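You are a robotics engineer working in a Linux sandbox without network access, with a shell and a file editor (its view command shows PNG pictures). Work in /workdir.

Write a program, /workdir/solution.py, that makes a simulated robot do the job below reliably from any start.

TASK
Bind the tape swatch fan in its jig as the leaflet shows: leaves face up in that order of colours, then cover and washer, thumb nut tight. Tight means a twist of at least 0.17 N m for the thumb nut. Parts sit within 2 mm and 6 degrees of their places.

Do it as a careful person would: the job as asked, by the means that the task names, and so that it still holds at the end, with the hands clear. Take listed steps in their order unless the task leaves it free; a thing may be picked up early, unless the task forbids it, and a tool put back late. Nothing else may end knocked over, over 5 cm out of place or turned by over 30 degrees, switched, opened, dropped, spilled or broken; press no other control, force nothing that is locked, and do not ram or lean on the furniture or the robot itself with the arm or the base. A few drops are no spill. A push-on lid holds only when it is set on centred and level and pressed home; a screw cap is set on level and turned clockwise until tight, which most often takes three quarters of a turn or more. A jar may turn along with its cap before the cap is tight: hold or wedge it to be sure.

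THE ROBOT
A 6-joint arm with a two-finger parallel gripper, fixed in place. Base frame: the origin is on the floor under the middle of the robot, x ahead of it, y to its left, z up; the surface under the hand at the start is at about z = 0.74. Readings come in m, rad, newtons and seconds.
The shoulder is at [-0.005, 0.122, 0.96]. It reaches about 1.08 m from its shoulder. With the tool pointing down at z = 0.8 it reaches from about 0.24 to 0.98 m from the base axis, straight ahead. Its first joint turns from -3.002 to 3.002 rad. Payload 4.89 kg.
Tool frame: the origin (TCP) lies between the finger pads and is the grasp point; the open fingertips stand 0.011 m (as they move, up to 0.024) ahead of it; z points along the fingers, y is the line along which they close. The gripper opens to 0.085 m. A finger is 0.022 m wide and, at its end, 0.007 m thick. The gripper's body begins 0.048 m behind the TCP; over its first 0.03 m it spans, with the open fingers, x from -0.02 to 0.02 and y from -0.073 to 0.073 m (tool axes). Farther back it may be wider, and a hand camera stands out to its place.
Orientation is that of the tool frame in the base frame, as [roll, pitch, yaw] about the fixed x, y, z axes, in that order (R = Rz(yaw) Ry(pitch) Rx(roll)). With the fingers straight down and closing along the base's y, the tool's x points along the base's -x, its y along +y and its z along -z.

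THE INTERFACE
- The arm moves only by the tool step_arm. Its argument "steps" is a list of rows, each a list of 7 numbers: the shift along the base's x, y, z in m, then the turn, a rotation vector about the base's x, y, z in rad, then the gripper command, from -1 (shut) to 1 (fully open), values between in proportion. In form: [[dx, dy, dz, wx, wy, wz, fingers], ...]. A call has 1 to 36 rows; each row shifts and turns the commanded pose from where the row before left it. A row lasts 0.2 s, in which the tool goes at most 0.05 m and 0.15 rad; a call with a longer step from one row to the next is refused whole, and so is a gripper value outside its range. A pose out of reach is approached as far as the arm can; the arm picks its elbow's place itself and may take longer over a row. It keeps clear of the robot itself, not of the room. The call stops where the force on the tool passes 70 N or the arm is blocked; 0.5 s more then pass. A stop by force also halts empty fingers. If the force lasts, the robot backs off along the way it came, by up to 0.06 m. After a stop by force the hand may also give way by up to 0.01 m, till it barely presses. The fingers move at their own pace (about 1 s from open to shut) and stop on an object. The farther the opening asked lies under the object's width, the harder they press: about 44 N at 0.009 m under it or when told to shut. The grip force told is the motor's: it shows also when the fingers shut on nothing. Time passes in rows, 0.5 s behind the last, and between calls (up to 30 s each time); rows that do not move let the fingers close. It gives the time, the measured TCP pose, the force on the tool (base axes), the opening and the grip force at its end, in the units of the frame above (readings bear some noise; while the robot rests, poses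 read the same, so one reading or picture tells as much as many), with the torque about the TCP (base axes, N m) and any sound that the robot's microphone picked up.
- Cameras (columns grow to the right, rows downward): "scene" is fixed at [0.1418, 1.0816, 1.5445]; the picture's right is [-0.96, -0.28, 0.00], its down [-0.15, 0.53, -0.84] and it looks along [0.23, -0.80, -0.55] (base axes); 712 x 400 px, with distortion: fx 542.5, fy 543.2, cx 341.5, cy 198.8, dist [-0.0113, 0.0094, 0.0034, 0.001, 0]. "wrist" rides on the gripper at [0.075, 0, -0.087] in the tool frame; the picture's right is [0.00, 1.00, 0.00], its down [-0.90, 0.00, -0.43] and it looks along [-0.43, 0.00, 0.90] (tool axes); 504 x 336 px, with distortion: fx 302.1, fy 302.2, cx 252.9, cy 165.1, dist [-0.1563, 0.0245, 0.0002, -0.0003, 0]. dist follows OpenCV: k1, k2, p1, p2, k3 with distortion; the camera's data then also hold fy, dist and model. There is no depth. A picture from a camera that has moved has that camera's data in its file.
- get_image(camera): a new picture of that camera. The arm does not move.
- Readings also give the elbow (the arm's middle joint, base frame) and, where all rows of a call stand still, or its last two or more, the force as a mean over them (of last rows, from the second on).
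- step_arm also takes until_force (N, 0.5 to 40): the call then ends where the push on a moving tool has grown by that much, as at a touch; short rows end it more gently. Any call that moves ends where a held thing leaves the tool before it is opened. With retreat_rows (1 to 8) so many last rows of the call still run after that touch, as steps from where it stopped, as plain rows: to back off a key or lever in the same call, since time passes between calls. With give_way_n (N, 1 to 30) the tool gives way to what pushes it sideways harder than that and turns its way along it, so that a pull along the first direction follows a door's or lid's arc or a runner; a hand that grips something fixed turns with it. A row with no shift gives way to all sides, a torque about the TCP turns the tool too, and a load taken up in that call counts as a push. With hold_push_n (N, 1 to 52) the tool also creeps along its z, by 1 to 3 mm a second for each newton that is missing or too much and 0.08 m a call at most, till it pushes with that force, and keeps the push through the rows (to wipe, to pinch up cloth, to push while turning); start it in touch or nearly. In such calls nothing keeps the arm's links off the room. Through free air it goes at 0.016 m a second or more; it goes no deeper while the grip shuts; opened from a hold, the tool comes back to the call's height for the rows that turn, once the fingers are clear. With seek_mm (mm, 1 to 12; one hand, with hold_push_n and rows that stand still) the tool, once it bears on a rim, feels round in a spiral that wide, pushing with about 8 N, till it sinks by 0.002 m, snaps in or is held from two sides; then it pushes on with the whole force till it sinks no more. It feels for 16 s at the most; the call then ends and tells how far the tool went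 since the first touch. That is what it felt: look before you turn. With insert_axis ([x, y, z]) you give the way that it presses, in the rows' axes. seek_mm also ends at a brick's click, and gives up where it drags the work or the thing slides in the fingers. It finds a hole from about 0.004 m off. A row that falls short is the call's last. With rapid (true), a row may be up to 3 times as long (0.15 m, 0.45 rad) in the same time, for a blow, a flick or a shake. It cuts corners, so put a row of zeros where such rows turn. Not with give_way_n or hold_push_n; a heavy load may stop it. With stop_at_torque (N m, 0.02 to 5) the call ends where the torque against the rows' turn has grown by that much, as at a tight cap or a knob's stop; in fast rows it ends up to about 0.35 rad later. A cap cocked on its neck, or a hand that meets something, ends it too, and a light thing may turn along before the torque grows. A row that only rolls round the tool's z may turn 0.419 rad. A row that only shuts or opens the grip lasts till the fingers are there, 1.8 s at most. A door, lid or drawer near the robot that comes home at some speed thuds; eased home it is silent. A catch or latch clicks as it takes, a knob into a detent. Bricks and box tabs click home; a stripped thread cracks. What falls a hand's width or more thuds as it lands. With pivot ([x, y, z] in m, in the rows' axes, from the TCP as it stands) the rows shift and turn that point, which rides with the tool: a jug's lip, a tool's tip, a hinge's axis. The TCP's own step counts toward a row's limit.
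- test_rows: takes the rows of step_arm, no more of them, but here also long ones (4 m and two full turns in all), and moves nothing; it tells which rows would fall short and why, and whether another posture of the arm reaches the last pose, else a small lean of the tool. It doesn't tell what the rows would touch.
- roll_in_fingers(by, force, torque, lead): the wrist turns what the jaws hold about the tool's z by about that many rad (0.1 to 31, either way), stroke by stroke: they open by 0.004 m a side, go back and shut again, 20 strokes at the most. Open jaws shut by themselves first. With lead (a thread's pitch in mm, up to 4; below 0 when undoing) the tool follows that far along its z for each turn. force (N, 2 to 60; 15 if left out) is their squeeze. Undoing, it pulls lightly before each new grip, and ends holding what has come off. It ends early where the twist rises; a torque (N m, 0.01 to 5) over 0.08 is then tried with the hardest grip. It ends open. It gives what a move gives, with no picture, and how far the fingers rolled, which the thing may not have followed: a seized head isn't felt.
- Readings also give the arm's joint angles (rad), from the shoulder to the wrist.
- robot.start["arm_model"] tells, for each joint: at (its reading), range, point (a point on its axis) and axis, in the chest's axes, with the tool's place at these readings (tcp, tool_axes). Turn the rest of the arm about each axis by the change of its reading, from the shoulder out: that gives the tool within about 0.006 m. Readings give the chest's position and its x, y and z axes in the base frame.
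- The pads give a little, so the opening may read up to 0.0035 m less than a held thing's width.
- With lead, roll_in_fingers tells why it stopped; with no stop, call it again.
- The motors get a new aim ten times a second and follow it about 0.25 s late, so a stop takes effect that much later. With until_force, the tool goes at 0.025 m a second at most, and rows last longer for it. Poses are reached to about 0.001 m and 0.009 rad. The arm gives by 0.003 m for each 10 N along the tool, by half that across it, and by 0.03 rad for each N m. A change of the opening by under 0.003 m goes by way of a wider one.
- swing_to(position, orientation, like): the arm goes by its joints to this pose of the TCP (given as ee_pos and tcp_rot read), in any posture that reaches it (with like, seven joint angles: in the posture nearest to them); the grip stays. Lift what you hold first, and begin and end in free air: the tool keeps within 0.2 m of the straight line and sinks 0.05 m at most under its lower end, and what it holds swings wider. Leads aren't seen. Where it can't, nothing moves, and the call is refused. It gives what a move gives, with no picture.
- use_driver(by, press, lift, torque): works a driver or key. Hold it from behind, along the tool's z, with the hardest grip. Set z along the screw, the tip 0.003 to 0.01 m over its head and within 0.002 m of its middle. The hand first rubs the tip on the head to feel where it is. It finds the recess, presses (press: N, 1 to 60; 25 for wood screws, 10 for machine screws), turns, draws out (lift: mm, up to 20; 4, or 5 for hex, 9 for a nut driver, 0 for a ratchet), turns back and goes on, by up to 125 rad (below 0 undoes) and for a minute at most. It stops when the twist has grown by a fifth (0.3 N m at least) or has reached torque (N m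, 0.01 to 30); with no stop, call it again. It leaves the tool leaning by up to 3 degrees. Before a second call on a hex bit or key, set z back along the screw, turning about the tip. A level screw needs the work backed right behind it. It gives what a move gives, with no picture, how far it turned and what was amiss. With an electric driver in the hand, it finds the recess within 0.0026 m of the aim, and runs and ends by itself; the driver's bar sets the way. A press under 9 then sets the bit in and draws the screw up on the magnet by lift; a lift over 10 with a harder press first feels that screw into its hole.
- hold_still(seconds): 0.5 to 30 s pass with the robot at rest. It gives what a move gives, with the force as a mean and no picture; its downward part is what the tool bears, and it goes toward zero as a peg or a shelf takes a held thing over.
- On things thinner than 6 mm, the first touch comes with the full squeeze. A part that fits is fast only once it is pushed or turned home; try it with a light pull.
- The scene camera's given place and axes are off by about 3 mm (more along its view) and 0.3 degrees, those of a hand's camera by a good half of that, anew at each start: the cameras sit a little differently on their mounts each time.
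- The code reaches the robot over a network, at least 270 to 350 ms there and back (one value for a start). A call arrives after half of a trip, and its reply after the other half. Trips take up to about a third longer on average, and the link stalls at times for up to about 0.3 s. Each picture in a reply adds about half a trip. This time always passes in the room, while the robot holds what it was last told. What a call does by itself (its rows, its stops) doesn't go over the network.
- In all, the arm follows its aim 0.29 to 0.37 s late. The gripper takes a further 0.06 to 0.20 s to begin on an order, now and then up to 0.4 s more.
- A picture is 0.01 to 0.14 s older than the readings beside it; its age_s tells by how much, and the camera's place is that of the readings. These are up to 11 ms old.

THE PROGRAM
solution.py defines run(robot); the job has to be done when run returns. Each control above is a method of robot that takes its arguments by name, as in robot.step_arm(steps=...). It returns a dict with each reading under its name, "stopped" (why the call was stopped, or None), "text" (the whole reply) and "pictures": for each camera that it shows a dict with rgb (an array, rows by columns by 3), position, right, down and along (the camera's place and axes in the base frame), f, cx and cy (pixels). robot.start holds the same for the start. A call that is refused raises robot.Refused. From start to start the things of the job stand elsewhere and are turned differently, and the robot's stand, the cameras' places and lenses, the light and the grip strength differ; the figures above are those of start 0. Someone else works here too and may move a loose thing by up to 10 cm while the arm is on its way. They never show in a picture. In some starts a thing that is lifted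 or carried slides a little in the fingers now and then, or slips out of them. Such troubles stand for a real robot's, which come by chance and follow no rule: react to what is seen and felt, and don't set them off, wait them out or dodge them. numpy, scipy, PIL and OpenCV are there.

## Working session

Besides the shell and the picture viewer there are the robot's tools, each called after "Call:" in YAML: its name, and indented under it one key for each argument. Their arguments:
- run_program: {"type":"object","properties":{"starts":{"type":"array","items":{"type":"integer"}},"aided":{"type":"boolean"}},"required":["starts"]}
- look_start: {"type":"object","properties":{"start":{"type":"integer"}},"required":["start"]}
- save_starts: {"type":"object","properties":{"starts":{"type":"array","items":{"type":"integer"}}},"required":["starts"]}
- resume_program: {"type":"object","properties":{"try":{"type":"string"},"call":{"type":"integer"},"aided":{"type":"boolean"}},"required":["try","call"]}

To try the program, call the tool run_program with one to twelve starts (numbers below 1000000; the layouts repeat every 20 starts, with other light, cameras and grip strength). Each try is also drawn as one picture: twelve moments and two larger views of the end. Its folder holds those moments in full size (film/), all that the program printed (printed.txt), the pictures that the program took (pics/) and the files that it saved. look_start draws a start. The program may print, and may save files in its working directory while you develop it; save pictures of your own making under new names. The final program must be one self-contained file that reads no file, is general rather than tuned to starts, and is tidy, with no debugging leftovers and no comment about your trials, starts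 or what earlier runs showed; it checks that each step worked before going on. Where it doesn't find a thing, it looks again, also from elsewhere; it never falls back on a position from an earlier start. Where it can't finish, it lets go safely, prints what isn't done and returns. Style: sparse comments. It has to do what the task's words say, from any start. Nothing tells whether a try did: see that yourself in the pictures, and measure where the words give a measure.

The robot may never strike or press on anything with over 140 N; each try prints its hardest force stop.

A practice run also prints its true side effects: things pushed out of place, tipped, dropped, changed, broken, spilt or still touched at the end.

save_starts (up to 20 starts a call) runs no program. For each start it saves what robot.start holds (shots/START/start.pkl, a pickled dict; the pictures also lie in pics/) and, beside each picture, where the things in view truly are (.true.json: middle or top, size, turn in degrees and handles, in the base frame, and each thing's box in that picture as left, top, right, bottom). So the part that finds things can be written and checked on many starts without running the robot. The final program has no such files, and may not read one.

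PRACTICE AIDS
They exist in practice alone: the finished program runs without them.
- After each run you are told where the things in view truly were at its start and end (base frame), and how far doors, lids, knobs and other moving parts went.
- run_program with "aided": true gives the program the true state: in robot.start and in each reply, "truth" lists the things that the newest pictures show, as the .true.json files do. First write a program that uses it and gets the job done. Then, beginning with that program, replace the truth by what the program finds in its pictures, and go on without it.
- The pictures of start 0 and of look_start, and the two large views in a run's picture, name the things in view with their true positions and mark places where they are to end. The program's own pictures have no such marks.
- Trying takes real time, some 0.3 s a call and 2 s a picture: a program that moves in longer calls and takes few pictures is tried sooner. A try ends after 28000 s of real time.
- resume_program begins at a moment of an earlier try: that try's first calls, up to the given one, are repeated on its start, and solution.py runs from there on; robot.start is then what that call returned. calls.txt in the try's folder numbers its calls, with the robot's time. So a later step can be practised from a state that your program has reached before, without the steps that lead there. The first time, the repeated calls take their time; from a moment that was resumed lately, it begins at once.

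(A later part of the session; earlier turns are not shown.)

```bash
cd /workdir && ls && wc -l src/* && cat mk.sh && cat src/10_head.py
```

```text
ba0.py
base.py
base2.py
core.py
dv.py
e1.py
e2.py
e3.py
e4.py
e5.py
e6.py
e7.py
e8.py
e9.py
ed.py
ex.py
geo.py
m2.npy
m6.npy
mk.sh
mont.py
pics
res.py
runs
sh.sh
shots
show.py
solution.py
src
src_bak1
st.py
start0
t1.py
t10.py
t11.py
t12.py
t13.py
t14.py
t15.py
t16.py
t17.py
t18.py
t19.py
t2.py
t20.py
t21.py
t3.py
t4.py
t5.py
t6.py
t7.py
t8.py
t9.py
v
x1.py
x2.py
x3.py
x4.py
x5.py
x6.py
  150 src/10_head.py
  542 src/20_view.py
   93 src/30_arm.py
   97 src/40_bench.py
  421 src/50_job.py
  116 src/90_dev.py
 1419 total
#!/bin/bash
cd /workdir; cat src/[1-8]*.py > core.py; if [ "$1" = final ]; then cp core.py solution.py; else cat core.py src/9*.py > solution.py 2>/dev/null; fi; true
"""Binds the tape swatch fan: leaves in the leaflet's order, cover, washer, thumb nut."""
import cv2
import numpy as np
from scipy import ndimage
from scipy.optimize import least_squares, linear_sum_assignment
from scipy.spatial.transform import Rotation

MM = 1e-3
DEG = np.pi / 180
UP = np.array([0.0, 0.0, 1.0])
WORK_AREA = np.array([[0.22, -0.70], [1.02, 0.50]])
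TABLE = 0.74
HOVER = TABLE + 0.10
SURVEY_HEIGHT = TABLE + 0.34

# The hand's frame is the tool's with z up, so that a hand pointing down is level.
TOOL_IN_HAND = np.diag([1.0, -1.0, -1.0, 1.0])
SHOULDER, FIRST_AXIS = np.array([-0.005, 0.122]), np.array([0.06, 0.0, 0.0])
NEAREST_UPRIGHT, WRIST_HEIGHT = 0.288, 0.26
LENS, LENS_AXIS = np.array([0.075, 0, 0.087]), np.array([-0.43, 0, -0.90])
WIDE, PROBE_GAP, FINGER_WIDTH, FINGER_THICKNESS = 85 * MM, 12 * MM, 22 * MM, 7 * MM
# Spheres (x, y, z, radius) that enclose the fingers, gripper body, camera and wrist.
HAND_SPHERES = np.array([[0, -30, -8, 18], [0, 30, -8, 18], [0, -45, 25, 25], [0, 45, 25, 25],
                         [0, -50, 62, 30], [0, 50, 62, 30], [78, 0, 100, 38], [0, 0, 150, 62],
                         [0, 0, 240, 80]]) * MM

# Part frames have their origin in the middle of the top face; a leaf's x points to its hole.
LEAF_LENGTH, LEAF_WIDTH, LEAF_CORNER = 140 * MM, 45 * MM, 7 * MM
HOLE_X, HOLE_RADIUS = 54.1 * MM, 3.5 * MM
THICKNESS = {"cover": 4 * MM, "washer": 2 * MM, "nut": 12 * MM}
DISC_RADIUS = {"washer": 11 * MM, "nut": 12.2 * MM}
BORE_RADIUS = {"washer": 3.6 * MM, "nut": 3.0 * MM}
GRIP_DEPTH = {"washer": 6 * MM, "nut": 9 * MM}
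SEARCH = np.array([[0, 0], [0, 0], [0.8, 0], [-0.8, 0], [0, 0.8], [0, -0.8], [1.5, 0], [-1.5, 0]]) * MM
CHAMFER = {"washer": 0.5 * MM, "nut": 1.5 * MM}
DISC_SLACK = [4 * MM, 4 * MM, 8 * MM, 20 * DEG, 20 * DEG, 1e-4]
STANDING_SLACK = [12 * MM, 4 * MM, 4 * MM, 15 * DEG, 5 * DEG, 1e-4]
THREAD_LENGTH, PITCH_MM = 5 * MM, 0.8
TWISTS = (0.24, 0.24, 0.24, 0.24, 0.21, 0.21, 0.19, 0.19)  # weak fingers slip before the higher ones
LEAN = 40 * DEG

# The jig's frame lies on the back board's top face, x towards the post.
BOARD_HEIGHT, PLATE_HEIGHT = 14.3 * MM, 8 * MM
POST_HEIGHT, POST_RADIUS = 42.7 * MM, 2.5 * MM
SCREWS = np.array([[x, y, -5.8] for x in (-90, 90) for y in (-35, 35)]) * MM
PINS = np.array([[-50, y, 35.7] for y in (-26, 26)]) * MM
RAIL_X, RAIL_HEIGHT = 44 * MM, 12 * MM

LEAFLET_WIDTH, LEAFLET_HEIGHT, LEAFLET_DEPTH, LEAFLET_SLOPE = 0.42, 0.265, 0.195, 62 * DEG
FIRST_PANEL, PANEL_PITCH = np.array([0.231, 0.162, 0]), np.array([0.086, 0.081, 0])

# Colours as (log R/G, log B/G) after white balance.
COLOURS = {
    "red": (1.08, -0.08), "orange": (0.68, -0.85), "yellow": (0.21, -1.27),
    "green": (-0.59, -0.69), "teal": (-0.92, 0.0), "blue": (-0.37, 0.66),
    "purple": (0.34, 0.69), "pink": (0.55, 0.17), "brown": (0.38, -0.31),
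}
WOOD = np.array([0.22, -0.44])
SHADES = {**COLOURS, "board": (0.35, -0.38), "nut": (0.26, -1.08), "cover": (0, 0), "washer": (0, 0)}


class Unfinished(Exception):
    """The job cannot be carried on."""


class Setback(Exception):
    """A step did not work and may be tried afresh."""


def thickness(name):
    return THICKNESS.get(name, 3 * MM)


def width(name):
    return 2 * DISC_RADIUS[name] if name in DISC_RADIUS else LEAF_WIDTH


def hole_of(name):
    return np.array([0.0 if name in DISC_RADIUS else HOLE_X, 0, -thickness(name) / 2])


def frame(position=(0, 0, 0), yaw=0.0, pitch=0.0, roll=0.0):
    pose = np.eye(4)
    pose[:3, :3] = Rotation.from_euler("xyz", [roll, pitch, yaw]).as_matrix()
    pose[:3, 3] = position
    return pose


def nudged(pose, change):
    """The pose shifted and turned along its own axes."""
    step = np.eye(4)
    step[:3, :3] = Rotation.from_rotvec(change[3:]).as_matrix()
    step[:3, 3] = change[:3]
    return pose @ step


def raised(pose, height):
    return frame(height * UP) @ pose


def at_height(pose, z):
    return raised(pose, z - pose[2, 3])


def carry(pose, points):
    return np.asarray(points, float) @ pose[:3, :3].T + pose[:3, 3]


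def local(pose, points):
    return (np.asarray(points, float) - pose[:3, 3]) @ pose[:3, :3]


def apart(pose, other):
    """The level distance between two poses."""
    return np.linalg.norm(pose[:2, 3] - other[:2, 3])


def heading(pose):
    return np.arctan2(pose[1, 0], pose[0, 0])


def tilt(pose):
    return np.arccos(min(1.0, abs(pose[2, 2])))


def on_its_side(pose):
    return tilt(pose) > 60 * DEG


def wrap(angle):
    return (angle + np.pi) % (2 * np.pi) - np.pi


def patch(x_range, y_range, step, z=0.0):
    """A grid of points over a rectangle, as rows by columns by 3."""
    x, y = np.meshgrid(np.arange(x_range[0], x_range[1] + step / 2, step),
                       np.arange(y_range[0], y_range[1] + step / 2, step))
    return np.stack([x, y, np.full_like(x, z)], axis=-1)


def box(x_range, y_range, z_range):
    return np.array([[x, y, z] for x in x_range for y in y_range for z in z_range])


def finger_reach(gap):
    """How far the fingertips stand ahead of the TCP."""
    return np.interp(gap, [0.021, 0.025, 0.045, 0.0575, 0.068, 0.085],
                     [0.024, 0.0237, 0.022, 0.0195, 0.017, 0.011])
```

```bash
cd /workdir && cat src/30_arm.py
```

```text
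class Arm:
    """Moves the hand by poses and keeps the newest readings."""

    def __init__(self, robot):
        self.robot, self.reading = robot, robot.start
        self.camera = Camera()
        self.opening = WIDE

    @property
    def hand(self):
        return frame(self.reading["ee_pos"], *self.reading["tcp_rot"][::-1]) @ TOOL_IN_HAND

    @property
    def gap(self):
        return self.reading["finger_gap"]

    def look(self):
        picture = self.robot.get_image(camera="wrist")["pictures"]["wrist"]
        return View(picture, self.camera, self.hand @ TOOL_IN_HAND, self.gap)

    @staticmethod
    def _bearing(pose):
        x, y = carry(pose, 0.25 * UP)[:2] - SHOULDER
        return np.arctan2(y, x)

    def _coordinates(self, pose, near=None):
        """Position, yaw, pitch and roll, with the yaw counted within the wrist's range."""
        roll, pitch, yaw = Rotation.from_matrix(pose[:3, :3]).as_euler("xyz")
        if near is not None:
            return np.r_[pose[:3, 3], near + wrap(yaw - near), pitch, roll]
        middle = self._bearing(pose) + np.pi
        return np.r_[pose[:3, 3], middle + np.clip(wrap(yaw - middle), -3.0, 3.0), pitch, roll]

    def _run(self, rows, **options):
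        grip = min(1.0, 2 * self.opening / WIDE - 1)
        for first in range(0, len(rows), 36):
            steps = [[*map(float, row), float(grip)] for row in rows[first:first + 36]]
            self.reading = self.robot.step_arm(steps=steps, **options)
            if self.reading["stopped"]:
                return False
        return True

    def move(self, *poses, stride=45 * MM, rest=0, **options):
        """Goes through the poses, stride a row. Tells whether it got through without a stop."""
        joints, last = self.reading["joint angles"], self.hand
        here, rows = self._coordinates(last, joints[0] + np.pi - joints[-1]), []
        for pose in poses:
            there = self._coordinates(pose)
            count = max(np.linalg.norm(there[:3] - here[:3]) / stride, np.linalg.norm(there[3:] - here[3:]) / 0.13)
            for values in np.linspace(here, there, int(count) + 2)[1:]:
                step = frame(values[:3], *values[3:])
                turn = Rotation.from_matrix(step[:3, :3] @ last[:3, :3].T).as_rotvec()
                rows.append(np.r_[step[:3, 3] - last[:3, 3], turn])
                last = step
            here = there
        return self._run(rows + [np.zeros(6)] * rest, **options)

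    def centre(self, point, target, tolerance):
        """Shifts the hand level till its point is over the target. Short steps allow for the joints' play."""
        for _ in range(6):
            miss = (target - carry(self.hand, point)) * [1, 1, 0]
            if np.linalg.norm(miss) < tolerance:
                return
            self._run([np.r_[miss - 0.4 * np.clip(miss, -1 * MM, 1 * MM), 0, 0, 0]])

    def lower(self, z, stride, force, **options):
        """Goes straight down to the height z. Tells whether it got there without a touch."""
        return self.move(at_height(self.hand, z), stride=stride, until_force=force, **options)

    def jiggle(self, sink):
        """Sinks that far while swaying to and fro along four lines."""
        phase = np.arange(25) * 2 * np.pi / 6
        sway = 1.5 * MM * np.sin(phase)
        path = np.column_stack([sway * np.cos(phase / 8), sway * np.sin(phase / 8), -sink * np.minimum(1, phase / np.pi)])
        self._run(list(np.pad(np.diff(path, axis=0), ((0, 0), (0, 3)))))

    def seek(self):
        """Feels round for the hole, pushing gently."""
        self._run([np.zeros(6)] * 4, hold_push_n=8, seek_mm=3)

    def rise(self, z):
        if self.hand[2, 3] < z - 1 * MM:
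            self.move(at_height(self.hand, z), stride=20 * MM)

    def grip(self, opening):
        self.opening = opening
        self._run([np.zeros(6)])

    def roll(self, **options):
        self.reading = self.robot.roll_in_fingers(**options)
        self.opening = self.gap
```

```bash
cd /workdir && cat src/40_bench.py
```

```text
def kept_off_base(pose):
    """The pose leaned outward as far as keeps the wrist above it clear of the robot's base."""
    outward = (pose[:3, 3] - FIRST_AXIS) * [1, 1, 0]
    distance = np.linalg.norm(outward)
    lean = max(0.0, NEAREST_UPRIGHT - distance) / WRIST_HEIGHT
    return nudged(pose, np.r_[0, 0, 0, lean * np.cross(UP, outward / distance) @ pose[:3, :3]])


class Bench:
    """Where things are, as last seen, and what room they leave for the hand."""

    def __init__(self):
        self.jig = self.post = self.leaflet = None
        self.places, self.racked = {}, {}
        self.stack = []

    @property
    def stack_top(self):
        return self.jig[2, 3] + sum(map(thickness, self.stack))

    def seat(self, name):
        """The pose that the part is to have on top of the stack."""
        x, y = self.post[:2] - carry(self.jig, PINS.mean(axis=0))[:2]
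        axis = frame([*self.post[:2], self.stack_top + thickness(name)], np.arctan2(y, x))
        return axis if name in DISC_RADIUS else axis @ frame((-HOLE_X, 0, 0))

    def floor(self, points, without=None):
        """The height of whatever is known to stand at the points."""
        blocks = [(at_height(self.jig, TABLE + PLATE_HEIGHT), 98 * MM, 43 * MM), (self.jig, 79 * MM, 31 * MM),
                  (at_height(self.jig, self.stack_top), LEAF_LENGTH / 2, LEAF_WIDTH / 2),
                  (frame(self.post), POST_RADIUS, POST_RADIUS)]
        blocks += [(self.jig @ frame(pin), POST_RADIUS, POST_RADIUS) for pin in PINS]
        blocks += [(at_height(pose @ frame((side * RAIL_X, 0, 0)), TABLE + RAIL_HEIGHT), 14 * MM, 38 * MM)
                   for pose in self.racked.values() for side in (-1, 1)]
        blocks += [(pose, DISC_RADIUS.get(name, LEAF_LENGTH / 2), width(name) / 2)
                   for name, pose in self.places.items() if name != without and name not in self.stack]
        height = np.full(points.shape[:-1], TABLE)
        for pose, half_x, half_y in blocks:
            x, y, _ = np.moveaxis(local(frame(pose[:3, 3], heading(pose)), points), -1, 0)
            height = np.maximum(height, in_box(x, y, half_x, half_y) * pose[2, 3])
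        return height

    def from_leaflet(self, points):
        """At least how far the points are from the standing leaflet."""
        x, y, z = np.moveaxis(local(self.leaflet, points), -1, 0)
        before = z * np.cos(LEAFLET_SLOPE) - x * np.sin(LEAFLET_SLOPE)
        return np.max([before, -x, np.abs(y) - LEAFLET_WIDTH / 2, z - LEAFLET_HEIGHT, x - LEAFLET_DEPTH], axis=0)

    def clearance(self, hand):
        return np.min(self.from_leaflet(carry(hand, HAND_SPHERES[:, :3])) - HAND_SPHERES[:, 3])

    def shows(self, view, pose):
        """Whether the view sees that place itself, and not the leaflet's pictures before it."""
        return self.from_leaflet(np.linspace(pose[:3, 3], view.pose[:3, 3], 80)).min() > 0

    def route(self, start, end):
        """Poses that lead from start to end without brushing the leaflet."""
        def before_leaflet(pose):
            back = max(0.0, local(self.leaflet, pose[:3, 3])[0] + 0.13)
            return frame(-back * self.leaflet[:3, 0]) @ pose

        height = max(start[2, 3], end[2, 3])
        line = np.linspace(start[:3, 3], end[:3, 3], 30)
        lifted = [at_height(start, height)] if height > start[2, 3] + 0.02 else []
        if self.leaflet is None or self.from_leaflet(line).min() > 0.10:
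            return [end] if start[2, 3] > HOVER - 0.02 else lifted + [end]
        return [before_leaflet(start), before_leaflet(end), end]

    def holds(self, name, pose):
        """Where the fingers may take the part: frames on its top face, each with a penalty."""
        if name not in DISC_RADIUS:
            level = pose if tilt(pose) > 5 * DEG else frame(pose[:3, 3], heading(pose))
            return [(kept_off_base(level @ frame((x, 0, 0))), abs(x) / 40) for x in np.arange(-24, 25, 6) * MM]
        top = carry(pose, hole_of(name)) + thickness(name) / 2 * UP
        axis = pose[:3, 2] * (tilt(pose) > 15 * DEG)
        centres = [kept_off_base(frame(top, yaw)) for yaw in np.arange(30, 331, 15) * DEG]
        return [(centre, 0.3 * MM * abs(wrap(heading(centre) - heading(self.jig)))
                 + 30 * MM * (abs(axis @ centre[:3, 1]) + abs(centre[2, 1]) + max(0.0, -centre[2, 0])))
                for centre in centres]

    def grasps(self, name, pose):
        """Ways to take the part, best first: the hand's pose when shut, its opening, and if room is scant."""
        half, ways = width(name) / 2, []
        wanted = GRIP_DEPTH.get(name, thickness(name) + 3.5 * MM)
        least, ample = min(wanted, thickness(name)), min(wanted, thickness(name) + 2 * MM)
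        for centre, penalty in self.holds(name, pose):
            for spare in (7 * MM, 4 * MM):
                finger = patch((-FINGER_WIDTH / 2 - 2 * MM, FINGER_WIDTH / 2 + 2 * MM),
                               (half + 1 * MM, half + spare + FINGER_THICKNESS + 2 * MM), 1 * MM)
                swept = carry(centre, np.concatenate([finger, -finger]))
                depth = min(wanted, np.min(swept[..., 2] - self.floor(swept, name)) - 0.5 * MM)
                hand = centre @ frame((finger_reach(2 * half) - max(depth, least)) * UP)
                cost = penalty - depth + (7 * MM - spare) / 3 + max(0.0, 10 * MM - self.clearance(hand))
                ways.append((cost, hand, 2 * (half + spare), depth < ample))
        return [way[1:] for way in sorted(ways, key=lambda way: way[0])]
```

```bash
cd /workdir && cat src/50_job.py
```

```text
def aimed_at(point, yaw, pitch, distance):
    """The hand's pose from which its camera looks straight at the point."""
    hand = frame(yaw=yaw, pitch=pitch)
    return frame(point - carry(hand, LENS + distance * LENS_AXIS)) @ hand


class Job:
    def __init__(self, robot):
        self.arm, self.bench = Arm(robot), Bench()
        self.order = None
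        self.held = self.in_hand = None

    # Getting about

    def travel(self, hand, opening=None):
        self.arm.rise(HOVER - 0.01)
        if opening is not None:
            self.arm.opening = opening
        stride = 25 * MM if self.held else 45 * MM
        arrived = self.arm.move(*self.bench.route(self.arm.hand, hand), stride=stride, rest=1)
        self.check_hold()
        if not arrived:
            raise Setback(f"the arm was stopped on its way: {self.arm.reading['stopped']}")

    def look_from(self, hand, opening=None):
        self.travel(hand, opening)
        return self.arm.look()

    def check_hold(self):
        name = self.held
        if name and self.arm.gap < 1 * MM:
            last = frame(carry(self.arm.hand, self.in_hand[:3, 3]), heading(self.arm.hand))
            self.bench.places[name] = at_height(last, self.bench.floor(last[:3, 3], name) + thickness(name))
            self.held = None
            raise Setback(f"the {name} slipped out of the fingers")

    # Finding things

    def survey(self, round_number=0):
        """Views of the whole table; later rounds look from other places and sides."""
        x, yaw, shift = [(0.58, 90, 0.0), (0.50, 270, -0.08), (0.68, 90, -0.08)][round_number % 3]
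        hands = [frame((x, y + shift, SURVEY_HEIGHT), yaw * DEG, -0.2) for y in (0.22, 0.03, -0.16, -0.35)]
        if apart(self.arm.hand, hands[-1]) < apart(self.arm.hand, hands[0]):
            hands.reverse()
        return [self.look_from(hand, WIDE) for hand in hands]

    def get_bearings(self):
        for round_number in range(3):
            views = self.survey(round_number)
            self.arm.camera.balance(views)
            score, self.bench.leaflet = spot_leaflet(views)
            if score > 0.35 and self.read_order(views) and self.find_jig(views):
                break
        else:
            raise Unfinished("the jig was not found" if self.order else "the leaflet could not be read")
        for name in self.order:
            for _, pose in self.sightings(name, views)[:1]:
                self.bench.places[name] = pose
                if name not in DISC_RADIUS:
                    self.bench.racked[name] = pose

    def read_order(self, views):
        for distance, height in ((0.42, 0.24), (0.36, 0.27)):
            if self.order:
                break
            middle = carry(self.bench.leaflet @ frame(pitch=-LEAFLET_SLOPE), (height, 0, 0))
            view = self.look_from(aimed_at(middle, heading(self.bench.leaflet) + np.pi, 25 * DEG, distance), WIDE)
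            self.bench.leaflet = spot_leaflet(views + [view])[1]
            colours = read_leaflet(view, self.bench.leaflet)
            self.order = colours and colours + ["cover", "washer", "nut"]
        return self.order is not None

    def find_jig(self, views):
        """Measures the jig from several sides, which also tells how the camera sits on the hand."""
        bench = self.bench
        spots = [spot for view in views for spot in spot_shapes(view, "board", TABLE + BOARD_HEIGHT, nest_shape, 0.09)
                 if bench.shows(view, spot[1])]
        for _, jig in sorted(spots, key=lambda spot: -spot[0])[:3]:
            hands = [aimed_at(jig[:3, 3], heading(jig) + yaw * DEG, pitch * DEG, 0.21)
                     for yaw, pitch in ((180, -5), (90, -25), (90, 10), (0, 10), (0, -10))]
            close = [self.look_from(hand, WIDE) for hand in hands if bench.clearance(hand) > 15 * MM]
            bench.jig, screws = calibrate(self.arm.camera, close, jig, (3 * MM, 0.3 * DEG))
            if screws >= 7:
                ends = [bench.jig, bench.jig @ frame(yaw=np.pi)]
                fits = [fit_post(close, carry(end, (HOLE_X, 0, POST_HEIGHT)), 3 * MM) for end in ends]
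                bench.jig, (post, _) = max(zip(ends, fits), key=lambda pair: pair[1][1])
                bench.post = post[:3, 3]
                jig, screws = calibrate(self.arm.camera, close[-2:] + self.measure_post(), bench.jig, (1e-6, 1e-6))
                bench.jig = jig if screws >= 4 else bench.jig
                return True
            self.arm.camera.mount = np.zeros(6)
        return False

    def measure_post(self):
        """Finds the post with the hand held as it will be for threading."""
        bench = self.bench
        over = at_height(frame(bench.post, heading(bench.jig)), HOVER - 8 * MM)
        views = [self.look_from(over @ frame((x * MM, y * MM, 0)), WIDE) for x, y in ((-40, -25), (-40, 25), (-5, 0))]
        post, support = fit_post(views, bench.post, bench.stack_top - bench.jig[2, 3] + 3 * MM)
        if support > 0.3:
            bench.post = post[:3, 3]
        return views

    def fit_part(self, view, name, guess):
        """The part's pose near guess, and from 0 to 1 how sure that is."""
        if name in DISC_RADIUS:
            pose, support = fit_loose_disc([view], name, guess)
            return pose, support * min(1.0, face_share(view, name, pose) / 0.6)
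        pose, support = fit_leaf(view, name, guess)
        return pose, leaf_merit(view, name, pose, support, self.bench.post)

    def sightings(self, name, views):
        """Places where the views may show the part, likeliest first: (merit, pose) pairs."""
        found = []
        for view in views:
            if name in DISC_RADIUS:
                on_top = spot_discs(view, name, self.bench.stack_top + thickness(name))
                spots = spot_discs(view, name, TABLE + 14 * MM)
                spots += [spot for spot in on_top if self.bench.floor(spot[1][:3, 3], name) > TABLE + 25 * MM]
            else:
                spots = spot_shapes(view, name, TABLE + 14 * MM, leaf_shape, 0.085, 3)
            for score, guess in spots:
                if score > 0.25 and self.bench.shows(view, guess):
                    pose, merit = self.fit_part(view, name, guess)
                    found.append((score * merit, pose))
        found.sort(key=lambda pair: -pair[0])
        return [(merit, pose) for index, (merit, pose) in enumerate(found)
                if merit > 0.12 and all(apart(pose, other) > 0.02 for _, other in found[:index])]

    def look_at(self, name, pose, yaw):
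        """A close view of the part from above, clear of the fingers."""
        hand = frame([*pose[:2, 3], max(HOVER, pose[2, 3] + 0.065)], yaw)
        if name in DISC_RADIUS:
            hand = hand @ frame((-40 * MM, 0, 0))
        while self.bench.clearance(hand) < 5 * MM:
            hand = frame(-5 * MM * self.bench.leaflet[:3, 0]) @ hand
        return self.look_from(hand, WIDE if self.bench.clearance(hand) > 20 * MM else 60 * MM)

    def inspect(self, name, guess):
        """Looks closely where the part is thought to be, following it if it lies aside. Gives its pose or None."""
        for _ in range(3):
            yaw = heading(self.bench.grasps(name, guess)[0][0])
            view = self.look_at(name, guess, yaw)
            pose, merit = self.fit_part(view, name, guess)
            if merit < 0.65:
                others = [self.fit_part(view, name, other) for _, other in self.sightings(name, [view])[:2]]
                pose, merit = max([(pose, merit)] + others, key=lambda pair: pair[1])
            if merit < 0.3:
                return None
            turned = name not in DISC_RADIUS and abs(wrap(heading(pose) - yaw)) > 15 * DEG
            if merit > 0.55 and apart(pose, guess) < 15 * MM and not turned:
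                break
            guess = pose
        if merit < 0.5:
            return None
        if name in DISC_RADIUS:
            aside = max((self.arm.hand @ frame((0, y * MM, 0)) for y in (-50, 50)), key=self.bench.clearance)
            pose, _ = fit_loose_disc([view, self.look_from(aside)], name, pose)
        return pose

    def locate(self, name):
        places = self.bench.places
        pose = self.inspect(name, places.pop(name)) if name in places else None
        for round_number in range(3):
            if pose is None:
                views = self.survey(round_number)
                for _, guess in self.sightings(name, views)[:3]:
                    pose = self.inspect(name, guess) if pose is None else pose
        if pose is None:
            raise Unfinished(f"the {name} is nowhere to be seen")
        places[name] = pose
        return pose

    # Handling

    def pick(self, name, pose):
        blocked = []
        for hand, opening, scant in self.bench.grasps(name, pose):
            if any(abs(hand[:3, 1] @ other[:3, 1]) > 0.93 and apart(hand, other) < 11 * MM for other in blocked):
                continue
            if self.reach_around(name, pose, hand, opening, scant):
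                break
            blocked.append(hand)
        else:
            raise Setback(f"the fingers found no room around the {name}")
        self.clasp(name, pose)
        self.arm.move(raised(self.arm.hand, 10 * MM), stride=5 * MM)
        self.arm.rise(HOVER)
        self.check_hold()

    def clasp(self, name, pose):
        arm, opening = self.arm, self.arm.opening
        arm.grip(0.0)
        if abs(arm.gap - width(name)) > 3.5 * MM:
            arm.grip(opening)
            raise Setback(f"the fingers missed the {name}")
        self.held, self.in_hand = name, np.linalg.inv(arm.hand) @ pose

    def reach_around(self, name, pose, hand, opening, scant):
        """Brings the open fingers down beside the part. Tells whether they got deep enough."""
        arm = self.arm
        self.travel(at_height(hand, max(HOVER - 0.01, hand[2, 3] + 0.04)), opening)
        above = hand @ frame((0, 0, 14 * MM))
        if not arm.move(above, stride=5 * MM, until_force=5):
            return False
        arm.centre((0, 0, 0), above[:3, 3], 0.8 * MM)
        stretch = finger_reach(width(name)) - finger_reach(opening)
        beyond = stretch + 3 * MM if scant else 0.0
        depth = local(hand, arm.hand[:3, 3])[2]
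        if not arm.move(arm.hand @ frame((0, 0, -depth - beyond)), stride=1.5 * MM, until_force=4):
            arm.move(raised(arm.hand, stretch + 0.3 * MM))
        elif scant:
            arm.move(raised(arm.hand, beyond))
        tips = arm.hand[2, 3] - finger_reach(width(name))
        return tips < hand[2, 3] - finger_reach(width(name)) + max(0.5 * thickness(name), 1.2 * MM) \
            or tips < pose[2, 3] - thickness(name)

    def measure_held(self):
        """Updates how the held part sits in the hand. Gives the view in which it was measured."""
        name, view, hand = self.held, self.arm.look(), self.arm.hand
        guess = hand @ frame((self.in_hand[0, 3], 0, self.in_hand[2, 3]))
        if name in DISC_RADIUS:
            pose, support = fit_disc([view], name, guess, [4 * MM, 1 * MM, 1.5 * MM, 2 * DEG, 15 * DEG, 1e-4])
        else:
            slack = [6 * MM, 2 * MM, 3 * MM, 3 * DEG, 8 * DEG, 2 * DEG]
            pose, support = fit_outline([view], [leaf_colouring(view, name, guess)], leaf_outline, guess, slack,
                                        (14, 8, 5, 3, 2))
        askew = tilt(np.linalg.inv(hand) @ pose) > (10 if name == "nut" else 15) * DEG
        if support < 0.45 or askew or abs(self.arm.gap - width(name)) > 3.5 * MM:
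            raise Setback(f"the {name} sits badly in the fingers")
        self.in_hand = np.linalg.inv(hand) @ pose
        return view

    def hand_for(self, pose):
        """The hand's pose that brings the held part's hole to where it is in pose."""
        hole = hole_of(self.held)
        roll, pitch, yaw = Rotation.from_matrix(self.in_hand[:3, :3]).as_euler("xyz")
        skew = frame(yaw=yaw, pitch=pitch * (abs(pitch) > 2.5 * DEG), roll=roll * (abs(roll) > 4 * DEG))
        hand = pose if self.held in DISC_RADIUS else pose @ np.linalg.inv(skew)
        return frame(carry(pose, hole) - carry(hand @ self.in_hand, hole)) @ hand

    def line_up(self, shift):
        """Brings the held part's hole just over the post's top. Gives the hand's height at which they meet."""
        arm, name = self.arm, self.held
        on_post = at_height(self.bench.seat(name), self.bench.post[2] + thickness(name)) @ frame([*shift, 0])
        aside = 60 * MM if name == "washer" else 0.0  # in the fingers' shade it only shows against the table
        self.travel(self.hand_for(on_post @ frame((0, aside, 13 * MM))))
        self.measure_held()
        meeting = self.hand_for(on_post)
        way = [raised(meeting, 13 * MM)] * (aside > 0) + [raised(meeting, 8 * MM if name == "nut" else 4 * MM)]
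        arm.move(*way, stride=8 * MM)
        arm.centre(carry(self.in_hand, hole_of(name)), carry(on_post, hole_of(name)), 0.35 * MM)
        return meeting[2, 3]

    def thread(self, name):
        """Lowers the held part over the post, as far as the fingers allow."""
        arm, bench = self.arm, self.bench
        seat = bench.seat(name)
        tips_down = bench.stack_top + finger_reach(width(name)) + 1 * MM
        for shift in SEARCH:
            meeting = self.line_up(shift)
            arm.lower(max(meeting - 8 * MM, tips_down), 1.5 * MM, 5, give_way_n=1.5)
            self.check_hold()
            if arm.hand[2, 3] < max(meeting - 5 * MM, tips_down + 1.5 * MM):
                break
        else:
            raise Setback(f"the {name} did not go over the post")
        bench.places[name] = seat
        lowest = max(self.hand_for(raised(seat, 1.5 * MM))[2, 3], tips_down)
        for _ in range(3):
            if arm.lower(lowest, 2.5 * MM, 4, give_way_n=1.5, rest=3) and arm.reading["ft_force"][2] < 1.3:
                break
            arm.jiggle(np.clip(arm.hand[2, 3] - lowest, 0, 1.5 * MM))  # the hole has caught on the post's shoulder

    def let_go(self, spare=11 * MM):
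        self.arm.grip(width(self.held) + spare)
        self.held = None
        self.arm.rise(HOVER - 0.01)

    def set_down(self):
        """Puts the held part down flat: a leaf back on its rack, a disc on the middle of the stack."""
        name, bench = self.held, self.bench
        rest = bench.racked.get(name, at_height(bench.jig, bench.stack_top + thickness(name)))
        self.travel(at_height(self.hand_for(rest), HOVER))
        self.arm.lower(self.hand_for(rest)[2, 3] - 2 * MM, 2 * MM, 4)
        bench.places[name] = rest
        self.let_go()

    def feel_height(self, pose):
        """The height at which the fingertips, astride the post if need be, touch what lies at pose."""
        reach = finger_reach(PROBE_GAP)
        self.travel(at_height(pose, max(HOVER - 0.01, pose[2, 3] + reach + 15 * MM)), PROBE_GAP)
        self.arm.move(raised(pose, reach + 15 * MM), stride=8 * MM, until_force=4)
        self.arm.centre((0, 0, 0), pose[:3, 3], 1 * MM)
        self.arm.lower(pose[2, 3] + reach - 4 * MM, 1.5 * MM, 4)
        return self.arm.hand[2, 3] - reach

    def is_seated(self, name):
        """Whether the part is seen in its place and the stack has grown by just its thickness."""
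        seat = self.bench.seat(name)
        return lies_at(self.look_at(name, seat, heading(seat)), name, seat) \
            and abs(self.feel_height(seat) - seat[2, 3]) < 1.7 * MM

    def start_nut(self):
        """Sets the held nut down on the post's thread."""
        arm = self.arm
        for shift in SEARCH[:4]:
            meeting = self.line_up(shift)
            arm.lower(meeting - 7 * MM, 1 * MM, 4)
            self.check_hold()
            if arm.hand[2, 3] > meeting + 0.5 * MM:
                arm.seek()
            if arm.hand[2, 3] < meeting + 0.5 * MM:
                self.bench.places["nut"] = raised(self.bench.seat("nut"), THREAD_LENGTH)
                return
        raise Setback("the nut did not go over the post")

    def tighten(self):
        """Runs the nut down till the twist has stopped it twice."""
        arm, seat = self.arm, self.bench.seat("nut")
        around = raised(seat, finger_reach(width("nut")) - GRIP_DEPTH["nut"])
        self.travel(raised(around, 20 * MM), width("nut") + 13 * MM)
        stops = 0
        for twist in TWISTS:
            arm.centre((0, 0, 0), around[:3, 3], 0.9 * MM)
            arm.lower(around[2, 3], 2 * MM, 4)
            arm.roll(by=6 if stops else 13, force=15, torque=twist, lead=PITCH_MM)
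            if arm.gap < width("nut"):
                raise Setback("the nut is not between the fingers")
            stops += "rose to the torque" in (arm.reading["stopped"] or "")
            if stops == 2:
                return
        raise Setback("the nut did not come tight")

    def turn_over(self, standing):
        """Sets the held nut on the cover and tips it by leaning the hand: onto its side unless standing, then flat."""
        arm, bench = self.arm, self.bench
        self.set_down()
        spot = at_height(bench.jig, bench.stack_top)
        for side in (-1,) if standing else (1, -1):
            to_tcp = frame((-side * 6 * MM, 0, finger_reach(width("nut")) - 2.5 * MM))
            start, end = (spot @ frame(pitch=pitch) @ to_tcp for pitch in (LEAN, -LEAN))
            self.travel(raised(start, 35 * MM), width("nut") + 8 * MM)
            arm.centre((0, 0, 0), start[:3, 3], 0.7 * MM)
            arm.lower(start[2, 3], 2 * MM, 4)
            arm.move(raised(arm.hand, 0.5 * MM))
            self.clasp("nut", bench.places["nut"])
            arm.move(raised(start, 30 * MM), raised(end, 30 * MM), stride=10 * MM)
            self.check_hold()
            arm.centre((0, 0, 0), end[:3, 3], 0.7 * MM)
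            arm.lower(end[2, 3], 2 * MM, 4)
            self.let_go(8 * MM)
            arm.rise(end[2, 3] + 35 * MM)

    def bring_nut(self, pose):
        """Takes the loose nut to the post, or first to the cover if it is not held level and the right way up."""
        self.pick("nut", pose)
        if on_its_side(pose):
            self.turn_over(standing=True)
        elif tilt(pose) > 20 * DEG or tilt(self.arm.hand) > 2 * DEG:
            self.set_down()
        elif collar_is_up(self.measure_held(), self.arm.hand @ self.in_hand):
            self.turn_over(standing=False)
        else:
            self.start_nut()
            self.let_go()

    def advance(self, name):
        """Takes the part on from wherever it lies. Tells whether it is then in its place."""
        pose = self.locate(name)
        on_post = apart(pose, self.bench.seat(name)) < 4 * MM
        if name != "nut":
            if on_post and self.is_seated(name):
                return True
            self.pick(name, pose)
            self.thread(name)
            self.let_go()
        elif on_post:
            self.tighten()
        else:
            self.bring_nut(pose)
            return False
        return self.is_seated(name)

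    def mount(self, name):
        """Gets one part to its place, whatever befalls it on the way."""
        for _ in range(12):
            try:
                if self.held:
                    self.set_down()
                if self.advance(name):
                    self.bench.stack.append(name)
                    return
            except Setback as setback:
                print(f"Trying again: {setback}.")
        raise Unfinished(f"the {name} could not be put in its place")

    def do(self):
        self.get_bearings()
        for name in self.order:
            if name == "washer":
                self.measure_post()
            self.mount(name)

    def withdraw(self):
        if self.held:
            self.set_down()
        self.arm.rise(HOVER + 0.04)


def run(robot):
    job = Job(robot)
    try:
        job.do()
        print("The swatch fan is bound.")
    except (Unfinished, Setback, robot.Refused) as trouble:
        left = [name for name in job.order or ["leaves", "cover", "washer", "nut"] if name not in job.bench.stack]
        print(f"Not finished: {trouble}. Not in place: {', '.join(left)}.")
    job.withdraw()
```

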